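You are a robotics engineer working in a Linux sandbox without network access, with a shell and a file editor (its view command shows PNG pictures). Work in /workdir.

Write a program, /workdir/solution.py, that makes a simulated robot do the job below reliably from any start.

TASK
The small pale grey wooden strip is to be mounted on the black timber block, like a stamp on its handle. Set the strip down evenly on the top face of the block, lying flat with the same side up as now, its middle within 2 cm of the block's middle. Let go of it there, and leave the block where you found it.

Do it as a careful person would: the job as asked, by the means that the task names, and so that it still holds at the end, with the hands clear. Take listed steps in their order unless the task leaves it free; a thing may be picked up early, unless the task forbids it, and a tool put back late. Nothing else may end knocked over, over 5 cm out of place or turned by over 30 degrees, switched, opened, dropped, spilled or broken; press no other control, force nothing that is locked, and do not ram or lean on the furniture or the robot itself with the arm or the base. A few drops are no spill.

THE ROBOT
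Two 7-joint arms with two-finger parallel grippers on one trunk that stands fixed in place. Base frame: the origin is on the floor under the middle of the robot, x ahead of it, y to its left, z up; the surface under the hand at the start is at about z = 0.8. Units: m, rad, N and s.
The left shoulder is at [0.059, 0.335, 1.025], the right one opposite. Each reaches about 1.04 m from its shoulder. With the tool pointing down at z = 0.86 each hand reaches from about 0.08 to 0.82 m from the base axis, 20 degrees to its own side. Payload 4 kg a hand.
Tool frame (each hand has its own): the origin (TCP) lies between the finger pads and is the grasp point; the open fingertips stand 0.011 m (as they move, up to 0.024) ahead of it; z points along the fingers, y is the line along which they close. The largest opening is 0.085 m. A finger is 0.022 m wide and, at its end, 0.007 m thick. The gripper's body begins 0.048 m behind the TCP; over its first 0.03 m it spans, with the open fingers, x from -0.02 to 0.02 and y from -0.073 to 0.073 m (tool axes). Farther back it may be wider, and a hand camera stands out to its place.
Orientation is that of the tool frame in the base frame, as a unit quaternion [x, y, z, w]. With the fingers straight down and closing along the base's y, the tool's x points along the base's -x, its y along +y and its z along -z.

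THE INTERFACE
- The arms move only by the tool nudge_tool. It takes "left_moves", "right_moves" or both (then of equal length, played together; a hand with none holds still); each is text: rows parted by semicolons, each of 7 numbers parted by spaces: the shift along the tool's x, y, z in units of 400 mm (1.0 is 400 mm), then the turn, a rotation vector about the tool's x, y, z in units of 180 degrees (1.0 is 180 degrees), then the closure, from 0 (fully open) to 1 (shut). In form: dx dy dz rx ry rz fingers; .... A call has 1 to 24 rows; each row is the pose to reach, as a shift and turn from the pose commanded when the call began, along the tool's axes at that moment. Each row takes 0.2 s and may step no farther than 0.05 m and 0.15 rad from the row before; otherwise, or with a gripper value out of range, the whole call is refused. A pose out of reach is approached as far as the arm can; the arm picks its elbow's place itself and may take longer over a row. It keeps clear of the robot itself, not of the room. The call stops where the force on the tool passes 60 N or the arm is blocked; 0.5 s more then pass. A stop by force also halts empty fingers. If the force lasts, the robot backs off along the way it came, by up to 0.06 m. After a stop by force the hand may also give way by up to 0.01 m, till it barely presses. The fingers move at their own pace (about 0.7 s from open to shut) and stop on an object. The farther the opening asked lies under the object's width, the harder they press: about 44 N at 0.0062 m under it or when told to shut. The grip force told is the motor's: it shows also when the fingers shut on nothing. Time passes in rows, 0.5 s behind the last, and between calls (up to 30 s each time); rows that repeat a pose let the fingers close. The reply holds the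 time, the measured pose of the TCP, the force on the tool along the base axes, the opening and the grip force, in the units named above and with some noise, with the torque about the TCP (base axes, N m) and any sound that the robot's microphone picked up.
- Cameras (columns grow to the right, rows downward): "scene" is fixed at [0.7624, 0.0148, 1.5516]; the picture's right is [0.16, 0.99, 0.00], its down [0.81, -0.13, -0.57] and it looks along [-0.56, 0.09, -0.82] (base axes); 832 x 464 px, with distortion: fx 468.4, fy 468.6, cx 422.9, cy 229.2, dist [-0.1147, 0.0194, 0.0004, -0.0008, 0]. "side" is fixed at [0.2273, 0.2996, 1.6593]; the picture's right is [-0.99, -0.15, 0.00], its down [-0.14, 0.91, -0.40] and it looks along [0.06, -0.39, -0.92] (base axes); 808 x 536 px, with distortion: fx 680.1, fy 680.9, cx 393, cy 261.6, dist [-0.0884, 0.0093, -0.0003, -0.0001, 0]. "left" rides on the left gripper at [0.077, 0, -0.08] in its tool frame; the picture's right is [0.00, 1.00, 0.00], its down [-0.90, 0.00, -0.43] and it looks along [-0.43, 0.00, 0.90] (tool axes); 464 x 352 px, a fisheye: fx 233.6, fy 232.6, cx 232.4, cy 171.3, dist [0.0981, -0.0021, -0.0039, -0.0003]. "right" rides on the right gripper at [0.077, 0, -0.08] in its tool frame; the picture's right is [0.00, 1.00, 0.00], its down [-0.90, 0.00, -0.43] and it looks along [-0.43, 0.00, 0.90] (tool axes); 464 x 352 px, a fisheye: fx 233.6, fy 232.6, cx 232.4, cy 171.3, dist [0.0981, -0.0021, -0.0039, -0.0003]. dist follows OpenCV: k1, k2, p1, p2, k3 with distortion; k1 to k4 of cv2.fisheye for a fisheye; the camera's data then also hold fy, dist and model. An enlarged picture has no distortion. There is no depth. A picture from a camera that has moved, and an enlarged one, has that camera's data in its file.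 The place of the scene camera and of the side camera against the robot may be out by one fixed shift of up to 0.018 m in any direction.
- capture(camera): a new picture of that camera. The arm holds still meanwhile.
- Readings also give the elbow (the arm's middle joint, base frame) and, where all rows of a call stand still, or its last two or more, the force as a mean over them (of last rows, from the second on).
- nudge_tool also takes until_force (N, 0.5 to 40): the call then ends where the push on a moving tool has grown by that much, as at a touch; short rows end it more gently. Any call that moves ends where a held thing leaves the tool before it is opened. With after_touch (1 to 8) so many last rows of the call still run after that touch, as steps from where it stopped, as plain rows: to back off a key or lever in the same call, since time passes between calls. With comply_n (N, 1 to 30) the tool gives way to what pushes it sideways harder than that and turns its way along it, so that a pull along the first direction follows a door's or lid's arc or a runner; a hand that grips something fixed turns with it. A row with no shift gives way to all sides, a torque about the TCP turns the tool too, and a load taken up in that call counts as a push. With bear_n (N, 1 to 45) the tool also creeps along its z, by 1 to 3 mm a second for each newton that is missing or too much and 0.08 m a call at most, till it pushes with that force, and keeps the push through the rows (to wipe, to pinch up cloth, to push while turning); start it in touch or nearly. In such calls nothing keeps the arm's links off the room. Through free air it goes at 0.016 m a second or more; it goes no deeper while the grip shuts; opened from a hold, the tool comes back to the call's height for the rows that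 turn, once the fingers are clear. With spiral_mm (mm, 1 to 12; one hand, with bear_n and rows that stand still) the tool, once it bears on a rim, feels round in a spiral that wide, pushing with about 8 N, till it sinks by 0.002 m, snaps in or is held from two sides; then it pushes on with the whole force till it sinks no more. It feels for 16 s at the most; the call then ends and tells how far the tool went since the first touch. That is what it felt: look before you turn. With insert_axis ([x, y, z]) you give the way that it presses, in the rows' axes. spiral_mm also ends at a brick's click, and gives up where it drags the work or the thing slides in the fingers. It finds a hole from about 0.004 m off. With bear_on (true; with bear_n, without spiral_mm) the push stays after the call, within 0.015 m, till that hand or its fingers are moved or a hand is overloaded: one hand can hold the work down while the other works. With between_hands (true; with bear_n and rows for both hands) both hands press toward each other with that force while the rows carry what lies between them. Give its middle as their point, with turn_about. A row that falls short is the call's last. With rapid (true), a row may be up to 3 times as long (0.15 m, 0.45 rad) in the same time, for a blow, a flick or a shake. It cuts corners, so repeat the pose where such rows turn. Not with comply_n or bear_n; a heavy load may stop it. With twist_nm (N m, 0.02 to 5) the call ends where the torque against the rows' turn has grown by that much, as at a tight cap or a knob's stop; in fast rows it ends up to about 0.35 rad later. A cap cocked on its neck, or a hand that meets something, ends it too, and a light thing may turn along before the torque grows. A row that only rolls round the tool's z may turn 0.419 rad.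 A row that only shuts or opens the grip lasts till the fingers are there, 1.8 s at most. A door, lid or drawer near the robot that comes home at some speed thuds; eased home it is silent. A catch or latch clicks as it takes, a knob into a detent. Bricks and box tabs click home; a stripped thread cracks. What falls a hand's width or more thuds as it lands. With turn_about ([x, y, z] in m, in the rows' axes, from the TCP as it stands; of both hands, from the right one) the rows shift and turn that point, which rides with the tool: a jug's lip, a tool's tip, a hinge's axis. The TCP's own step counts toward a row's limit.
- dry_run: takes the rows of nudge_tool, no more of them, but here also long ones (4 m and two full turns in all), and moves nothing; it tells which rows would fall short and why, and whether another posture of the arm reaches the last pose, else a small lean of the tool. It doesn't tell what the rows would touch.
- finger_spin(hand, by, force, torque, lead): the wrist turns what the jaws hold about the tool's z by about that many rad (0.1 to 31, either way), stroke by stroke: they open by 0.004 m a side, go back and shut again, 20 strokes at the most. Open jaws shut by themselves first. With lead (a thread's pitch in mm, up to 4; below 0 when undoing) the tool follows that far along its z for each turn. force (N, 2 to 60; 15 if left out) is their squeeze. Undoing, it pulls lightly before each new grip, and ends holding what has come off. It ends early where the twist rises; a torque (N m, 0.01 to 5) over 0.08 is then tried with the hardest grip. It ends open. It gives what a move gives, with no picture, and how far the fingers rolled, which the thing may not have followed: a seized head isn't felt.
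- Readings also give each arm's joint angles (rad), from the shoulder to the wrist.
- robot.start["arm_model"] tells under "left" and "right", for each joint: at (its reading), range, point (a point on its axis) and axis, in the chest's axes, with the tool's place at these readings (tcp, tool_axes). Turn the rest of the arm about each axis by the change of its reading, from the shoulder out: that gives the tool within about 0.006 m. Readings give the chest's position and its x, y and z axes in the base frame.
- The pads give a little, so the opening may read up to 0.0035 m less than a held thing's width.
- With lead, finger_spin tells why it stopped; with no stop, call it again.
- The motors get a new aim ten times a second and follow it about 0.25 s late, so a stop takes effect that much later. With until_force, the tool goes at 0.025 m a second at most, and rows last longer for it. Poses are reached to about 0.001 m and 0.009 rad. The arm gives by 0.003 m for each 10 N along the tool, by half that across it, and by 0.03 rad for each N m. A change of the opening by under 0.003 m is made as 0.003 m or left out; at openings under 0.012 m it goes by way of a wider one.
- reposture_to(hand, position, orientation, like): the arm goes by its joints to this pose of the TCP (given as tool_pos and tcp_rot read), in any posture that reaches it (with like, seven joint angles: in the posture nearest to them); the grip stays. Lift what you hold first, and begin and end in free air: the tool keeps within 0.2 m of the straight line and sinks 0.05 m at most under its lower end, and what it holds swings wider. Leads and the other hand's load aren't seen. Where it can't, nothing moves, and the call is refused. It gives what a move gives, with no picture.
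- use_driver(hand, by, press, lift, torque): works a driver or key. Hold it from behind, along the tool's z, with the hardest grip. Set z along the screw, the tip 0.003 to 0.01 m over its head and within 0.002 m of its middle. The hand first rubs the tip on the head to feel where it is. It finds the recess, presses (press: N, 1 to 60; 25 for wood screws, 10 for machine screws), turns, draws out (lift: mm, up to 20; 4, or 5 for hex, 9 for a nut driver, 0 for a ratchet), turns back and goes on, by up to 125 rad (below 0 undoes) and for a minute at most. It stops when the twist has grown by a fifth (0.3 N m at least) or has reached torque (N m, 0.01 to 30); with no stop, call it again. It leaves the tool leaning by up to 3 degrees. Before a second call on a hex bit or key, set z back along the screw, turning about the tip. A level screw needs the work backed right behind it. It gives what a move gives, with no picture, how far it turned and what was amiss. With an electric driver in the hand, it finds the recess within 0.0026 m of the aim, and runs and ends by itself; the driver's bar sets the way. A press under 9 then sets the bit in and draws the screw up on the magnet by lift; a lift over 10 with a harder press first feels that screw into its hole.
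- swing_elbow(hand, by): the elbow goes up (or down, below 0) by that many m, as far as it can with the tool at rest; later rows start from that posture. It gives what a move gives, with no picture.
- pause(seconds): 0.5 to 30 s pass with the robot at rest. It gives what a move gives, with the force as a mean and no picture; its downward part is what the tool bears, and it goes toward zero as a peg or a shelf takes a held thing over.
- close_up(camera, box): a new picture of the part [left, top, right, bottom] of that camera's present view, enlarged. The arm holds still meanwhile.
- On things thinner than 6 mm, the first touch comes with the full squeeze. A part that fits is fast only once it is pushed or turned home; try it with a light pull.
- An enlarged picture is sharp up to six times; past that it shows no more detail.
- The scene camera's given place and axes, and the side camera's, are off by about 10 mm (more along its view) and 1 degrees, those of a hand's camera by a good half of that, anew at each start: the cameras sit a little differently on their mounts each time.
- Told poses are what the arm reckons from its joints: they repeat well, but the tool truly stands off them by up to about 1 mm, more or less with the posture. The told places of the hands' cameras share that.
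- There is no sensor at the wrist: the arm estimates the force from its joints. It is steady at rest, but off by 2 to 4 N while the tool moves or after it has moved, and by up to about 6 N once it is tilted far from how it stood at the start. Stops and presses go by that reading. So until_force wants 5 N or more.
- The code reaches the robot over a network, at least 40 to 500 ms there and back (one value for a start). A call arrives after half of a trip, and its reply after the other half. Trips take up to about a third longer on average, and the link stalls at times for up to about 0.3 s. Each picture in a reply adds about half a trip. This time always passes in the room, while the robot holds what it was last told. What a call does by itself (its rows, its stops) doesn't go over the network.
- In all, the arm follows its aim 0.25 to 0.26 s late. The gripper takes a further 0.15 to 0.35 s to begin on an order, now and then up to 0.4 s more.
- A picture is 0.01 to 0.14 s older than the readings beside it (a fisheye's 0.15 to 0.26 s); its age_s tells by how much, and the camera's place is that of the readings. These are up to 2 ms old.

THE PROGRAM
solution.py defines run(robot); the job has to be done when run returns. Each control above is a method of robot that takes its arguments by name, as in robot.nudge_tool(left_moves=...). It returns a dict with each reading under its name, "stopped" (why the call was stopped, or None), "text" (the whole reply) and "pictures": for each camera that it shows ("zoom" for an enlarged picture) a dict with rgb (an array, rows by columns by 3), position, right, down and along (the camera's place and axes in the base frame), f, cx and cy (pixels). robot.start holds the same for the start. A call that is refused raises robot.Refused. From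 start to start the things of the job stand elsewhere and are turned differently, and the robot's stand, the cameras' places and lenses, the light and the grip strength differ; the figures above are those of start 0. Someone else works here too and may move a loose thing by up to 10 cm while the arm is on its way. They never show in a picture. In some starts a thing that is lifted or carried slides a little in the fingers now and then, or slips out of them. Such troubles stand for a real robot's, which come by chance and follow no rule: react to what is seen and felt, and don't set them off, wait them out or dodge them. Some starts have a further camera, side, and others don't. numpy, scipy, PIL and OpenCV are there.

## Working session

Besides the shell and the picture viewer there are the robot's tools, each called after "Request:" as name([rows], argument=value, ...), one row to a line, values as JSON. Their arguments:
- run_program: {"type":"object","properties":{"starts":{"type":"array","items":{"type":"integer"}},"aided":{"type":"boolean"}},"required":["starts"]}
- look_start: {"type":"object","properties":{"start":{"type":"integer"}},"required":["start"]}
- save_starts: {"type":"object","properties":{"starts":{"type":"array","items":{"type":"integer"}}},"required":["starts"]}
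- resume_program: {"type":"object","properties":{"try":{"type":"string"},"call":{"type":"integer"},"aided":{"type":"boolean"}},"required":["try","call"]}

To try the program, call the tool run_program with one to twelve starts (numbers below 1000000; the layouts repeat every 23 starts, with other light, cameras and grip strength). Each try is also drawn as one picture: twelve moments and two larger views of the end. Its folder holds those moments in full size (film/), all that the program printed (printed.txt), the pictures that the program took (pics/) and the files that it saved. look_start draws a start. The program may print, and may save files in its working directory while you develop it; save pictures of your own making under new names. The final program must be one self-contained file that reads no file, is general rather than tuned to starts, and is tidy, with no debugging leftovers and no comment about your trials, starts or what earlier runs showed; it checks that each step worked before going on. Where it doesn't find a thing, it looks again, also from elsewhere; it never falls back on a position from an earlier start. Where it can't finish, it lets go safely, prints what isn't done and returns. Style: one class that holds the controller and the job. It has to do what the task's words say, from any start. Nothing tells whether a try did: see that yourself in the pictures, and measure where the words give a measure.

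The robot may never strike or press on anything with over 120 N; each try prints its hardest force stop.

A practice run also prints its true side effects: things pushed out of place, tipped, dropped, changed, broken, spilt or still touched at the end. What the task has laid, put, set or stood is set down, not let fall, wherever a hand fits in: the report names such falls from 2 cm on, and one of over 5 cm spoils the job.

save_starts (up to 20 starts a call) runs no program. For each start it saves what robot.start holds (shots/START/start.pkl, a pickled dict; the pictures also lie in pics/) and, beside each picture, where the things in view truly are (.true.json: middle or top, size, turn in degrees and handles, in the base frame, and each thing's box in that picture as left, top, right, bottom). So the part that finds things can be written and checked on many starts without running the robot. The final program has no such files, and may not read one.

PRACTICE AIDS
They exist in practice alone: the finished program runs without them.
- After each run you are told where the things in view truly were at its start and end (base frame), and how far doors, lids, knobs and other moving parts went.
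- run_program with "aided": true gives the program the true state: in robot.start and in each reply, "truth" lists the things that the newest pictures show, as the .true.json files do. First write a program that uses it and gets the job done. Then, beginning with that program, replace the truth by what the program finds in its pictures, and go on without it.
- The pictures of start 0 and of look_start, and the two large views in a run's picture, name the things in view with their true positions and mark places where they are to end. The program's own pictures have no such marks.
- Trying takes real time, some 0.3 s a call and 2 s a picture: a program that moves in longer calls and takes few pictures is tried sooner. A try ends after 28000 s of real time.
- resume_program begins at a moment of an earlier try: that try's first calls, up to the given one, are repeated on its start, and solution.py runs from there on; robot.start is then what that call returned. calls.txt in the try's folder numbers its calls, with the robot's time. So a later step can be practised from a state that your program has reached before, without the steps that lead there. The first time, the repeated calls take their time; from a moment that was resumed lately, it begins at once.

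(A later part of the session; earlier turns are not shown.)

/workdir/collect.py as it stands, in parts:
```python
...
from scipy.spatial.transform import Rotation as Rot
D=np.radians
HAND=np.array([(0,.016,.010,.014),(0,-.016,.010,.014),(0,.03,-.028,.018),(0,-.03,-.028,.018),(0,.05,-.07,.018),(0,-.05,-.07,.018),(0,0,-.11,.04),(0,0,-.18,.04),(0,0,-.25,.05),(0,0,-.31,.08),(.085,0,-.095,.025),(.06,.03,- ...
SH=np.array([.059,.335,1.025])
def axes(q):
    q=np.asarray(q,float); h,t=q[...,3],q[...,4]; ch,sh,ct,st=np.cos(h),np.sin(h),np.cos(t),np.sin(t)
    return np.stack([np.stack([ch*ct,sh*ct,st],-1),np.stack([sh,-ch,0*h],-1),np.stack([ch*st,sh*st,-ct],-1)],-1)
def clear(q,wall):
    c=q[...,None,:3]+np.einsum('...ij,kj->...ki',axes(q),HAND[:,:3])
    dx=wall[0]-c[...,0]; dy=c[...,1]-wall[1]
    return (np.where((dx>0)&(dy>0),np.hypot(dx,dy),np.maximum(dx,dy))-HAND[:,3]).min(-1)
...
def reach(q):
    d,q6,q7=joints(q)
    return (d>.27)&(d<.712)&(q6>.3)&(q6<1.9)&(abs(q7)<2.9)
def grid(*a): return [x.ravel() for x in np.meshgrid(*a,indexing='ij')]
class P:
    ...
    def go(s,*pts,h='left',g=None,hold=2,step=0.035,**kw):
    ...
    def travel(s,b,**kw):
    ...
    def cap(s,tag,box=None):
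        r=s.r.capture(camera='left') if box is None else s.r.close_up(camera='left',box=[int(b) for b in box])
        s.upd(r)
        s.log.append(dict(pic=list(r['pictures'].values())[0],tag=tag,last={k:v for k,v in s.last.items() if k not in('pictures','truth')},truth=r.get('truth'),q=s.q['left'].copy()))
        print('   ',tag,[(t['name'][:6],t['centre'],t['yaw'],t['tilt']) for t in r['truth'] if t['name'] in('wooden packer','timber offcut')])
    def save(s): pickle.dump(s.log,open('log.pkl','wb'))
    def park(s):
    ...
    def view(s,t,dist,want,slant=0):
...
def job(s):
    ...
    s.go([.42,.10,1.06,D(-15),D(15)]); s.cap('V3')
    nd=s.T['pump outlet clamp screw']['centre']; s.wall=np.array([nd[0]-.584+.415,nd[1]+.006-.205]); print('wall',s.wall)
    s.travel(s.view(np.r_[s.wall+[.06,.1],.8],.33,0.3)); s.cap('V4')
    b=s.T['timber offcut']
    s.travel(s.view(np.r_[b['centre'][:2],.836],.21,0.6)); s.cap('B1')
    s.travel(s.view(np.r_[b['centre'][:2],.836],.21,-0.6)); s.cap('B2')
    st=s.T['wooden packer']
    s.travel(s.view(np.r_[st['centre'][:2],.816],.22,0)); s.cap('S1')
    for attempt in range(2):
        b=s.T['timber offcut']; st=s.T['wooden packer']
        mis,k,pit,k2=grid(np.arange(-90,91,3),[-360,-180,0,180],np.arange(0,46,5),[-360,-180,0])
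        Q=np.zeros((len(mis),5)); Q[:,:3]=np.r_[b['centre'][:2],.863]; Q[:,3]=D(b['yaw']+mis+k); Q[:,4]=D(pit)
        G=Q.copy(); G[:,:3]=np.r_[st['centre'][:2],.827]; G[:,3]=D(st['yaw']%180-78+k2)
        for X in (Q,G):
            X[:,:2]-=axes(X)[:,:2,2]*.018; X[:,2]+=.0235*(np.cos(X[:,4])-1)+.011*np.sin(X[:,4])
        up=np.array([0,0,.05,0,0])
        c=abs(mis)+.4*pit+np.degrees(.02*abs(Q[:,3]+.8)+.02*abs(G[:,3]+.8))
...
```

Request:
run_program(starts=[1,15,18,20], aided=true)

```text
start 1: the program crashed; ended at 11 s after 7 calls; force stops 0; side effects: none; picture: runs/005_start1/film.png
truly, at the start (base frame, m): wooden packer middle [0.317, -0.1, 0.808], turned 90.0 degrees; timber offcut middle [0.568, -0.202, 0.818], turned -129.0 degrees; nut driver middle [0.478, 0.122, 0.816], turned 94.0 degrees; outlet hose middle [0.697, -0.152, 0.85]; gauge coupler first cam lever middle [0.459, 0.341, 0.818], turned to 0.0 degrees (shut 0.0, open 125.0); pump wire middle [0.691, -0.182, 0.824]; gauge coupler second cam lever middle [0.51, 0.343, 0.818], turned to 0.0 degrees (shut 0.0, open 125.0); gauge coupler middle [0.482, 0.39, 0.827], turned -177.0 degrees
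truly, at the end (base frame, m): wooden packer middle [0.317, -0.1, 0.808], turned 90.0 degrees; timber offcut middle [0.568, -0.202, 0.818], turned -129.0 degrees; nut driver middle [0.478, 0.122, 0.816], turned 94.0 degrees; pump outlet clamp screw middle [0.584, -0.056, 0.855], turned to 630.0 degrees (shut 0.0, open 720.0); gauge coupler first cam lever middle [0.459, 0.341, 0.818], turned to 0.0 degrees (shut 0.0, open 125.0); gauge coupler second cam lever middle [0.51, 0.343, 0.818], turned to 0.0 degrees (shut 0.0, open 125.0); gauge coupler middle [0.482, 0.39, 0.827], turned -177.0 degrees; test valve lever middle [0.466, 0.415, 0.845], turned to 0.0 degrees (shut 0.0, open 90.0); inlet hose middle [0.753, 0.158, 0.819]; outlet hose middle [0.697, -0.152, 0.85]; strainer hose clamp screw middle [0.737, 0.315, 0.842], turned to 630.0 degrees (shut 0.0, open 720.0); spare clamp screw middle [0.56, 0.446, 0.809], turned to 0.0 degrees (shut 0.0, open 720.0)
truly, parts that move: gauge coupler first cam lever turns from 0 (shut) to 125 (open) degrees: 0 at the start, 0 to 0 on the way, 0 at the end; gauge coupler second cam lever turns from 0 (shut) to 125 (open) degrees: 0 at the start, 0 to 0 on the way, 0 at the end; test valve lever turns from 0 (shut) to 90 (open) degrees: 0 at the start, 0 to 0 on the way, 0 at the end; spare clamp screw turns from 0 (shut) to 720 (open) degrees: 0 at the start, 0 to 0 on the way, 0 at the end; strainer hose clamp screw turns from 0 (shut) to 720 (open) degrees: 630 at the start, 630 to 630 on the way, 630 at the end; spare clamp screw turns from 0 (shut) to 720 (open) degrees: 0 at the start, 0 to 0 on the way, 0 at the end; spare clamp screw turns from 0 (shut) to 720 (open) degrees: 0 at the start, 0 to 0 on the way, 0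 at the end; pump outlet clamp screw turns from 0 (shut) to 720 (open) degrees: 630 at the start, 630 to 630 on the way, 630 at the end
go right [ 0.22  -0.434  1.08 ] [-203.    0.] err [-0.0003  0.0006 -0.0003] 0.006  2.7 [-1.8, -1.6, 0.0] 0.085 0.1 [-0.323, -0.3, 0.168, 1.988, 0.052, 1.454, -3.065] [0.87 2.01 2.18] []
go left [0.4  0.12 1.06] [-160.    0.] err [-0.0006  0.0001 -0.0001] 0.004  4.5 [0.0, -0.1, -0.8] 0.0382 0.0 [0.524, 0.218, -0.031, 1.566, 0.003, 1.354, 2.236] [0.53 1.36 2.23] []
    V1 [('wooden', [0.317, -0.1, 0.808], 90.0, 0), ('timber', [0.568, -0.202, 0.818], -129.0, 0)]
go left [0.42 0.16 1.06] [-90.  25.] err [ 0.0005 -0.0001  0.    ] 0.003  7.8 [-0.6, -1.2, 0.6] 0.0382 0.1 [0.253, 0.152, 0.171, 1.744, -0.485, 1.248, 1.642] [0.48 1.23 1.6 ] []
    V2 [('wooden', [0.317, -0.1, 0.808], 90.0, 0), ('timber', [0.568, -0.202, 0.818], -129.0, 0)]
go left [0.42 0.1  1.06] [-15.  15.] err [0.0002 0.0002 0.    ] 0.008  11.2 [-1.7, 1.3, -1.1] 0.0382 0.1 [0.784, 0.115, 0.175, 1.726, 0.075, 1.061, -0.374] [ 0.49  1.06 -0.43] []
    V3 [('wooden', [0.317, -0.1, 0.808], 90.0, 0), ('timber', [0.568, -0.202, 0.818], -129.0, 0)]
Traceback (most recent call last):
  File "solution.py", line 82, in run
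    try: job(s)
         ~~~^^^
  File "solution.py", line 89, in job
    nd=s.T['pump outlet clamp screw']['centre']; s.wall=np.array([nd[0]-.584+.415,nd[1]+.006-.205]); print('wall',s.wall)
       ~~~^^^^^^^^^^^^^^^^^^^^^^^^^^^
KeyError: 'pump outlet clamp screw'

start 15: the program ran to its end; ended at 50 s after 33 calls; force stops 0; side effects: none; picture: runs/005_start15/film.png
truly, at the start (base frame, m): wooden packer middle [0.362, 0.077, 0.808], turned 90.0 degrees; timber offcut middle [0.607, -0.119, 0.818], turned -162.0 degrees; nut driver middle [0.528, 0.122, 0.816], turned 94.0 degrees; gauge needle middle [0.533, 0.369, 0.855], turned to 0.0 degrees (shut 0.0, open 270.0); gauge coupler first cam lever middle [0.509, 0.341, 0.818], turned to 0.0 degrees (shut 0.0, open 125.0); gauge coupler second cam lever middle [0.56, 0.343, 0.818], turned to 0.0 degrees (shut 0.0, open 125.0); gauge coupler middle [0.532, 0.39, 0.827], turned -177.0 degrees; test valve lever middle [0.516, 0.415, 0.845], turned to 0.0 degrees (shut 0.0, open 90.0); pump outlet clamp screw middle [0.634, -0.056, 0.855], turned to 630.0 degrees (shut 0.0, open 720.0); spare clamp screw middle [0.61, 0.446, 0.809], turned to 0.0 degrees (shut 0.0, open 720.0); inlet hose middle [0.803, 0.158, 0.819]; hose clamp middle [0.671, 0.417, 0.809], turned 100.0 degrees; spare clamp screw middle [0.657, 0.429, 0.809], turned to 0.0 degrees (shut 0.0, open 720.0); hose clamp middle [0.622, 0.46, 0.809], turned -170.0 degrees; strainer bowl middle [0.778, 0.405, 0.875], turned 90.0 degrees; pump inlet clamp screw middle [0.795, 0.002, 0.843], turned to 630.0 degrees (shut 0.0, open 720.0)
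truly, at the end (base frame, m): wooden packer middle [0.608, -0.119, 0.844], turned 96.0 degrees; timber offcut middle [0.607, -0.119, 0.818], turned -162.0 degrees; pump outlet clamp screw middle [0.634, -0.056, 0.855], turned to 630.0 degrees (shut 0.0, open 720.0); outlet hose middle [0.747, -0.152, 0.85]; pump wire middle [0.741, -0.182, 0.824]; pump inlet clamp screw middle [0.795, 0.002, 0.843], turned to 630.0 degrees (shut 0.0, open 720.0); nut driver middle [0.528, 0.122, 0.816], turned 94.0 degrees; rear clamp screw middle [0.881, -0.19, 0.83], turned to 0.0 degrees (shut 0.0, open 1980.0); inlet hose middle [0.803, 0.158, 0.819]; cam adapter middle [0.903, -0.208, 0.818], turned 85.0 degrees; gauge coupler second cam lever middle [0.56, 0.343, 0.818], turned to 0.0 degrees (shut 0.0, open 125.0); gauge coupler first cam lever middle [0.509, 0.341, 0.818], turned to 0.0 degrees (shut 0.0, open 125.0); spare wire middle [0.966, -0.255, 0.898]
truly, parts that move: gauge needle turns from 0 (shut) to 270 (open) degrees: 0 at the start, 0 to 0 on the way, 0 at the end; gauge coupler first cam lever turns from 0 (shut) to 125 (open) degrees: 0 at the start, 0 to 0 on the way, 0 at the end; gauge coupler second cam lever turns from 0 (shut) to 125 (open) degrees: 0 at the start, 0 to 0 on the way, 0 at the end; test valve lever turns from 0 (shut) to 90 (open) degrees: 0 at the start, 0 to 0 on the way, 0 at the end; pump outlet clamp screw turns from 0 (shut) to 720 (open) degrees: 630 at the start, 630 to 630 on the way, 630 at the end; spare clamp screw turns from 0 (shut) to 720 (open) degrees: 0 at the start, 0 to 0 on the way, 0 at the end; spare clamp screw turns from 0 (shut) to 720 (open) degrees: 0 at the start, 0 to 0 on the way, 0 at the end; pump inlet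 clamp screw turns from 0 (shut) to 720 (open) degrees: 630 at the start, 630 to 630 on the way, 630 at the end
 10.] err [0.0004 0.0002 0.0004] 0.005  31.4 [-0.7, -1.8, -0.4] 0.038 0.1 [0.618, 0.496, -0.264, 2.091, 0.546, 0.55, -1.517] [ 0.38  0.5  -1.31] []
go left [0.359 0.076 0.829] [12. 10.] err [-0.0006 -0.0004 -0.0004] 0.004  32.6 [-0.9, -1.1, -0.4] 0.0155 21.0 [0.625, 0.497, -0.26, 2.091, 0.546, 0.548, -1.529] [ 0.38  0.5  -1.31] []
    G0 [('wooden', [0.362, 0.077, 0.808], 90.0, 0), ('timber', [0.607, -0.119, 0.818], -162.0, 0)]
go left [0.359 0.076 0.879] [12. 10.] err [0.0003 0.0003 0.0004] 0.005  34.4 [-1.3, -1.0, -2.2] 0.0155 20.5 [0.564, 0.393, -0.332, 2.033, 0.443, 0.696, -1.414] [ 0.4   0.66 -1.23] []
    G1 [('wooden', [0.363, 0.078, 0.859], 90.0, 0), ('timber', [0.607, -0.119, 0.818], -162.0, 0)]
path 0 0
go left [ 0.604 -0.12   0.9  ] [18. 10.] err [-0.0014 -0.0013  0.0002] 0.004  38.5 [0.2, -0.1, -2.3] 0.0155 21.0 [0.689, 1.066, -0.267, 0.607, 0.396, 1.414, -1.171] [ 0.71  1.42 -1.09] []
    H1 [('wooden', [0.607, -0.12, 0.88], 96.0, 0), ('timber', [0.607, -0.119, 0.818], -162.0, 0)]
go left [ 0.604 -0.12   0.875] [18. 10.] err [ 0.0002  0.0002 -0.0002] 0.004  40.6 [-0.7, -2.5, 0.3] 0.0155 20.8 [0.682, 1.079, -0.262, 0.661, 0.396, 1.349, -1.185] [ 0.7   1.35 -1.1 ] []
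    H2 [('wooden', [0.608, -0.119, 0.854], 96.0, 0), ('timber', [0.607, -0.119, 0.818], -162.0, 0)]
go left [ 0.604 -0.12   0.857] [18. 10.] err [ 0.0007 -0.0001  0.0074] 0.008 stopped in row 11 (left hand): the force on the tool changed by as much as was asked; the commanded pose now lies on the row's line, as far along as t 43.5 [-0.1, -2.1, 1.3] 0.0155 20.7 [0.688, 1.096, -0.253, 0.653, 0.396, 1.347, -1.194] [ 0.7   1.31 -1.11] []
go left [ 0.605 -0.12   0.864] [18. 10.] err [0.     0.0002 0.    ] 0.009  44.8 [0.2, -1.1, 0.0] 0.0389 0.0 [0.679, 1.091, -0.262, 0.668, 0.391, 1.333, -1.183] [ 0.7   1.33 -1.11] []
    R0 [('wooden', [0.608, -0.119, 0.844], 96.0, 0), ('timber', [0.607, -0.119, 0.818], -162.0, 0)]
go left [ 0.604 -0.12   0.915] [18. 10.] err [-0.0006 -0.0002  0.0001] 0.005  46.5 [-0.7, -1.6, -1.2] 0.0389 0.0 [0.695, 1.059, -0.253, 0.571, 0.382, 1.454, -1.162] [ 0.71  1.46 -1.09] []
    R1 [('wooden', [0.608, -0.119, 0.844], 96.0, 0), ('timber', [0.607, -0.119, 0.818], -162.0, 0)]
path 0 0
go left [ 0.559 -0.079  0.954] [-40.  10.] err [-0.0001  0.0004  0.0004] 0.005  49.8 [0.9, -1.0, -3.3] 0.0383 0.1 [0.456, 0.808, -0.525, 1.044, 0.422, 1.208, -0.23] [0.64 1.17 0.  ] []
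    R2 [('wooden', [0.608, -0.119, 0.844], 96.0, 0), ('timber', [0.607, -0.119, 0.818], -162.0, 0)]

start 18: the program ran to its end; ended at 41 s after 24 calls; force stops 0; side effects: none; picture: runs/005_start18/film.png
truly, at the start (base frame, m): wooden packer middle [0.417, -0.14, 0.808], turned 90.0 degrees; timber offcut middle [0.681, -0.306, 0.818], turned -166.0 degrees; nut driver middle [0.628, 0.022, 0.816], turned 94.0 degrees; gauge coupler first cam lever middle [0.609, 0.241, 0.818], turned to 0.0 degrees (shut 0.0, open 125.0); gauge needle middle [0.633, 0.269, 0.855], turned to 0.0 degrees (shut 0.0, open 270.0); gauge coupler second cam lever middle [0.66, 0.243, 0.818], turned to 0.0 degrees (shut 0.0, open 125.0); gauge coupler middle [0.632, 0.29, 0.827], turned -177.0 degrees; test valve lever middle [0.616, 0.315, 0.845], turned to 0.0 degrees (shut 0.0, open 90.0); pump outlet clamp screw middle [0.734, -0.156, 0.855], turned to 630.0 degrees (shut 0.0, open 720.0)
truly, at the end (base frame, m): wooden packer middle [0.432, -0.227, 0.808], turned 96.0 degrees; timber offcut middle [0.681, -0.306, 0.818], turned -166.0 degrees; pump outlet clamp screw middle [0.734, -0.156, 0.855], turned to 630.0 degrees (shut 0.0, open 720.0); pump wire middle [0.841, -0.282, 0.824]; outlet hose middle [0.847, -0.252, 0.85]; pump inlet clamp screw middle [0.895, -0.098, 0.843], turned to 630.0 degrees (shut 0.0, open 720.0); rear clamp screw middle [0.981, -0.29, 0.83], turned to 0.0 degrees (shut 0.0, open 1980.0); cam adapter middle [1.003, -0.308, 0.818], turned 85.0 degrees; nut driver middle [0.628, 0.022, 0.816], turned 94.0 degrees; spare wire middle [1.066, -0.355, 0.898]; inlet hose middle [0.903, 0.058, 0.819]
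truly, parts that move: gauge coupler first cam lever turns from 0 (shut) to 125 (open) degrees: 0 at the start, 0 to 0 on the way, 0 at the end; gauge needle turns from 0 (shut) to 270 (open) degrees: 0 at the start, 0 to 0 on the way, 0 at the end; gauge coupler second cam lever turns from 0 (shut) to 125 (open) degrees: 0 at the start, 0 to 0 on the way, 0 at the end; test valve lever turns from 0 (shut) to 90 (open) degrees: 0 at the start, 0 to 0 on the way, 0 at the end; pump outlet clamp screw turns from 0 (shut) to 720 (open) degrees: 630 at the start, 630 to 630 on the way, 630 at the end; dust cap second cam lever turns from 0 (shut) to 125 (open) degrees: -0 at the start, -0 to -0 on the way, -0 at the end; spare clamp screw turns from 0 (shut) to 720 (open) degrees: 0 at the start, 0 to 0 on the way, 0 at the end; dust cap first cam lever turns from 0 (shut) to 125 (open) degrees: -0 at the start, -0 to -0 on the way, -0 at the end
.  20.] err [-0.0008  0.      0.0004] 0.005  15.2 [1.4, 1.1, -1.5] 0.0387 0.1 [0.937, 0.89, 0.236, 0.595, -0.096, 1.332, -0.262] [ 0.71  1.36 -0.34] []
    V4 [('wooden', [0.417, -0.14, 0.808], 90.0, 0), ('timber', [0.681, -0.306, 0.818], -166.0, 0)]
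path 0 0
go left [ 0.603 -0.26   0.934] [-31.  25.] err [ 0.0003  0.0007 -0.0002] 0.003  17.8 [0.6, 0.9, -0.6] 0.0387 0.0 [0.941, 1.045, 0.244, 0.599, -0.086, 1.094, -0.297] [ 0.71  1.12 -0.39] []
    B1 [('wooden', [0.417, -0.14, 0.808], 90.0, 0), ('timber', [0.681, -0.306, 0.818], -166.0, 0)]
path 0 0
go left [ 0.657 -0.21   0.926] [-76.  30.] err [-0.0008  0.0003  0.0007] 0.005  20.8 [1.6, 0.2, -2.0] 0.0387 0.1 [0.569, 1.068, -0.152, 0.621, -0.223, 1.056, 0.777] [0.71 1.1  0.82] []
    B2 [('wooden', [0.417, -0.14, 0.808], 90.0, 0), ('timber', [0.681, -0.306, 0.818], -166.0, 0)]
path 0 0
go left [ 0.38  -0.091  0.944] [-53.  10.] err [ 0.0004 -0.0007  0.0006] 0.006  24.3 [0.6, -0.7, -0.4] 0.0387 0.0 [0.998, 0.49, 0.12, 1.566, -0.077, 0.922, 0.07] [0.53 0.91 0.  ] []
    S1 [('wooden', [0.417, -0.14, 0.808], 90.0, 0), ('timber', [0.681, -0.306, 0.818], -166.0, 0)]
plan 64.45346494441864 -45 45 [ 12. -31.]
path 0 0
go left [ 0.405 -0.143  0.898] [12. 45.] err [ 0.0001 -0.0007  0.0003] 0.002  29.2 [1.7, 0.9, 0.7] 0.0387 0.1 [1.625, 0.827, 0.524, 1.515, 0.546, 0.864, -1.836] [ 0.55  1.07 -2.09] []
    S2 [('wooden', [0.417, -0.14, 0.808], 90.0, 0), ('timber', [0.681, -0.306, 0.818], -166.0, 0)]
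go left [ 0.405 -0.143  0.828] [12. 45.] err [ 0.0001  0.0003 -0.0003] 0.002  33.2 [0.9, 0.0, 1.3] 0.0387 0.2 [1.63, 0.953, 0.534, 1.55, 0.546, 0.74, -1.934] [ 0.54  0.99 -2.23] []
go left [ 0.405 -0.143  0.828] [12. 45.] err [ 0.0001  0.0002 -0.0002] 0.002  34.5 [0.6, -0.1, 1.3] 0.0 29.0 [1.63, 0.953, 0.534, 1.55, 0.546, 0.74, -1.934] [ 0.54  0.99 -2.23] []
    G0 [('wooden', [0.432, -0.227, 0.808], 96.0, 0), ('timber', [0.681, -0.306, 0.818], -166.0, 0)]
go left [ 0.405 -0.143  0.878] [12. 45.] err [-0.0003  0.      0.0005] 0.002  36.4 [1.2, 0.3, 0.2] 0.0 29.1 [1.63, 0.86, 0.532, 1.531, 0.543, 0.826, -1.862] [ 0.54  1.05 -2.13] []
    G1 [('wooden', [0.432, -0.227, 0.808], 96.0, 0), ('timber', [0.681, -0.306, 0.818], -166.0, 0)]
path 0 0
go left [ 0.67  -0.299  0.899] [-31.  45.] err [-0.0004 -0.0003 -0.0016] 0.002  40.6 [1.9, 0.2, -0.1] 0.0 28.9 [0.864, 1.084, -0.056, 0.831, 0.572, 0.538, -0.723] [ 0.68  0.54 -0.67] []
    H1 [('wooden', [0.432, -0.227, 0.808], 96.0, 0), ('timber', [0.681, -0.306, 0.818], -166.0, 0)]

start 20: the program crashed; ended at 36 s after 18 calls; force stops 0; side effects: none; picture: runs/005_start20/film.png
truly, at the start (base frame, m): wooden packer middle [0.262, 0.272, 0.808], turned 90.0 degrees; timber offcut middle [0.465, -0.189, 0.818], turned 167.0 degrees; nut driver middle [0.478, 0.122, 0.816], turned 94.0 degrees; gauge coupler second cam lever middle [0.51, 0.343, 0.818], turned to 0.0 degrees (shut 0.0, open 125.0); gauge coupler first cam lever middle [0.459, 0.341, 0.818], turned to 0.0 degrees (shut 0.0, open 125.0); gauge coupler middle [0.482, 0.39, 0.827], turned -177.0 degrees; test valve lever middle [0.466, 0.415, 0.845], turned to 0.0 degrees (shut 0.0, open 90.0); pump outlet clamp screw middle [0.584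, -0.056, 0.855], turned to 630.0 degrees (shut 0.0, open 720.0); hose clamp middle [0.621, 0.417, 0.809], turned 100.0 degrees; spare clamp screw middle [0.607, 0.429, 0.809], turned to 0.0 degrees (shut 0.0, open 720.0); hose clamp middle [0.572, 0.46, 0.809], turned -170.0 degrees; strainer bowl middle [0.728, 0.405, 0.875], turned 90.0 degrees; inlet hose middle [0.753, 0.158, 0.819]; clamp tray middle [0.6, 0.465, 0.815], turned 90.0 degrees; outlet hose middle [0.697, -0.152, 0.85]; pump wire middle [0.691, -0.182, 0.824]
truly, at the end (base frame, m): wooden packer middle [0.262, 0.272, 0.808], turned 90.0 degrees; timber offcut middle [0.465, -0.189, 0.818], turned 167.0 degrees; gauge coupler first cam lever middle [0.459, 0.341, 0.818], turned to 0.0 degrees (shut 0.0, open 125.0); test valve lever middle [0.466, 0.415, 0.845], turned to 0.0 degrees (shut 0.0, open 90.0); nut driver middle [0.478, 0.122, 0.816], turned 94.0 degrees; gauge coupler middle [0.482, 0.39, 0.827], turned -177.0 degrees; gauge coupler second cam lever middle [0.51, 0.343, 0.818], turned to 0.0 degrees (shut 0.0, open 125.0); dust cap second cam lever middle [0.449, 0.548, 0.818], turned to -0.0 degrees (shut 0.0, open 125.0); dust cap middle [0.475, 0.551, 0.818], turned -10.0 degrees; dust cap first cam lever middle [0.499, 0.539, 0.818], turned to -0.0 degrees (shut 0.0, open 125.0); hose clamp middle [0.572, 0.46, 0.809], turned -170.0 degrees; spare clamp screw middle [0.607, 0.429, 0.809], turned to 0.0 degrees (shut 0.0, open 720.0); clamp tray middle [0.6, 0.465, 0.815], turned 90.0 degrees; hose clamp middle [0.621, 0.417, 0.809], turned 100.0 degrees; hose clamp middle [0.621, 0.507, 0.809], turned -70.0 degrees
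truly, parts that move: gauge coupler second cam lever turns from 0 (shut) to 125 (open) degrees: 0 at the start, 0 to 0 on the way, 0 at the end; gauge coupler first cam lever turns from 0 (shut) to 125 (open) degrees: 0 at the start, 0 to 0 on the way, 0 at the end; test valve lever turns from 0 (shut) to 90 (open) degrees: 0 at the start, 0 to 0 on the way, 0 at the end; pump outlet clamp screw turns from 0 (shut) to 720 (open) degrees: 630 at the start, 630 to 630 on the way, 630 at the end; spare clamp screw turns from 0 (shut) to 720 (open) degrees: 0 at the start, 0 to 0 on the way, 0 at the end; spare clamp screw turns from 0 (shut) to 720 (open) degrees: 0 at the start, 0 to 0 on the way, 0 at the end; spare clamp screw turns from 0 (shut) to 720 (open) degrees: 0 at the start, 0 to 0 on the way, 0 at the end; strainer hose clamp screw turns from 0 (shut) to 720 (open) degrees: 630 at the start, 630 to 630 on the way, 630 at the end
, 0.818], 167.0, 0)]
go left [0.42 0.1  1.06] [-15.  15.] err [ 0.0004 -0.0007 -0.001 ] 0.004  12.6 [0.9, -1.0, 1.3] 0.0383 0.1 [0.51, 0.124, -0.145, 1.719, 0.134, 1.061, -0.445] [ 0.49  1.06 -0.43] []
    V3 [('wooden', [0.262, 0.272, 0.808], 90.0, 0), ('timber', [0.465, -0.189, 0.818], 167.0, 0)]
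wall [ 0.415 -0.255]
path 0 0
go left [ 0.424 -0.12   1.038] [-35.  10.] err [-0.0009  0.0002  0.0006] 0.002  15.6 [1.4, -1.4, 1.2] 0.0383 0.0 [0.778, 0.555, -0.257, 1.164, 0.208, 1.281, -0.428] [ 0.62  1.28 -0.33] []
    V4 [('wooden', [0.262, 0.272, 0.808], 90.0, 0), ('timber', [0.465, -0.189, 0.818], 167.0, 0)]
path 0 0
go left [ 0.406 -0.165  0.944] [-22.  20.] err [ 0.0002  0.0002 -0.0004] 0.005  18.1 [0.7, -1.1, 2.9] 0.0383 0.0 [1.005, 0.604, -0.103, 1.422, 0.365, 0.881, -0.892] [ 0.56  0.87 -0.84] []
    B1 [('wooden', [0.262, 0.272, 0.808], 90.0, 0), ('timber', [0.465, -0.189, 0.818], 167.0, 0)]
path 0 0
go left [ 0.455 -0.118  0.948] [-82.  15.] err [-0.0002  0.0005  0.    ] 0.007  21.6 [0.7, -1.3, -0.1] 0.0383 0.1 [0.429, 0.691, -0.6, 1.347, 0.274, 0.976, 0.436] [0.58 0.98 0.76] []
    B2 [('wooden', [0.262, 0.272, 0.808], 90.0, 0), ('timber', [0.465, -0.189, 0.818], 167.0, 0)]
path 0 0
go left [0.188 0.295 0.956] [-17.   0.] err [-0.001  -0.0016  0.0013] 0.003  26.2 [2.2, -1.4, 0.1] 0.0383 0.1 [0.037, -0.342, -0.152, 2.421, -0.058, 1.063, 0.147] [0.28 1.05 0.  ] []
    S1 [('wooden', [0.262, 0.272, 0.808], 90.0, 0), ('timber', [0.465, -0.189, 0.818], 167.0, 0)]
plan 1000000000.0 -90 0 [-348. -283.]
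NO PATH
path 0.2 0.2
Traceback (most recent call last):
  File "solution.py", line 82, in run
    try: job(s)
         ~~~^^^
  File "solution.py", line 107, in job
    s.travel(G+up*1.4); s.cap('S2')
    ~~~~~~~~^^^^^^^^^^
  File "solution.py", line 61, in travel
    print('path',ka,kb); s.go(*pts,**kw)
                         ~~~~^^^^^^^^^^^
  File "solution.py", line 49, in go
    s.last=s.r.nudge_tool(**{h+'_moves':s.txt(rows)},**kw)
           ~~~~~~~~~~~~~~^^^^^^^^^^^^^^^^^^^^^^^^^^^^^^^^^
Refused: row 1 steps farther than a row can; nothing moved
```

```bash
cd /workdir; python3 - <<'E'
s=open('collect.py').read()
s=s.replace("D=np.radians\n","D=np.radians\nOUT=[]\ndef print(*a): OUT.append(' '.join(map(str,a)))\n",1)
s=s.replace("def save(s): pickle","def save(s): open('log.txt','w').write('\\n'.join(OUT)); pickle")
s=s.replace("(d>.27)","(d>.26)").replace("abs(q7)<2.9","abs(q7)<3.0")
s=s.replace("nd=s.T['pump outlet clamp screw']['centre']; s.wall=np.array([nd[0]-.584+.415,nd[1]+.006-.205])","nd=s.T['outlet hose']['centre'] if 'outlet hose' in s.T else np.array(s.T['pump outlet clamp screw']['centre'])+[.113,-.096,0]; s.wall=np.array([nd[0]-.697+.415,nd[1]+.102-.205])")
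i=s.index("    for attempt in range(2):"); 
s=s[:i]+'''    for attempt in range(3):
        b=s.T['timber offcut']; st=s.T['wooden packer']
        mis,k,pit,k2=grid(np.arange(-90,91,3),[-360,-180,0,180],np.arange(0,41,5),[-360,-180,0,180])
        Q=np.zeros((len(mis),5)); Q[:,:3]=np.r_[b['centre'][:2],.863]; Q[:,3]=D(b['yaw']+mis+k); Q[:,4]=D(pit)
        G=Q.copy(); G[:,:3]=np.r_[st['centre'][:2],.827]; G[:,3]=D(st['yaw']%180-78+k2)
        for X in (Q,G):
            X[:,:2]-=axes(X)[:,:2,2]*.018; X[:,2]+=.0235*(np.cos(X[:,4])-1)+.011*np.sin(X[:,4])
        up=np.array([0,0,.05,0,0])
        c=abs(mis)+.4*pit+np.degrees(.02*abs(Q[:,3]+.8)+.02*abs(G[:,3]+.8))
        c[~(reach(Q)&reach(Q+up)&reach(G)&reach(G+up)&(clear(Q,s.wall)>.02)&(clear(G,s.wall)>.02))]=1e9
        i=c.argmin(); Q,G=Q[i],G[i]; print('plan',c[i],mis[i],pit[i],np.degrees([G[3],Q[3]]))
        if c[i]>1e8 or st['tilt']>5: return
        moved=lambda t: np.hypot(*(np.array(s.T[t['name']]['centre'])-t['centre'])[:2])>.004
        s.travel(G+up*1.4,g=.55); s.cap('S2')
        if moved(st): continue
        s.go(G,step=.006,until_force=8); s.cap('S3')
        if moved(st): s.go(G+up*1.4); continue
        s.go(G,g=1,hold=0); s.cap('G0')
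        s.go(G+up,step=.02); s.cap('G1')
        if s.last['left_finger_gap']<.01: continue
        s.travel(Q+up*.7,step=.025); s.cap('H1')
        if s.last['left_finger_gap']<.01:
            s.travel(s.view(np.r_[(G[:2]+Q[:2])/2,.816],.3,0),g=.55); s.cap('D1'); continue
        if moved(b):
            Q[:2]+=np.array(s.T[b['name']]['centre'][:2])-b['centre'][:2]
            if clear(Q,s.wall)<.015: return
            s.travel(Q+up*.7,step=.025); s.cap('H1')
        s.go(Q+up*.2,step=.006,until_force=8); s.cap('H2')
        s.go(Q-up*.15,step=.0015,hold=0,until_force=5); s.cap('H3')
        if not s.last['stopped']: s.go(Q+up); return
        s.go(s.q['left'],g=.55,hold=0); s.cap('R0')
        s.go(Q+up); s.cap('R1')
        s.travel(s.view(np.r_[Q[:2],.836],.21,0)); s.cap('R2')
        return
'''
open('collect.py','w').write(s)
E
cp collect.py solution.py
```

```text
(no output)
```

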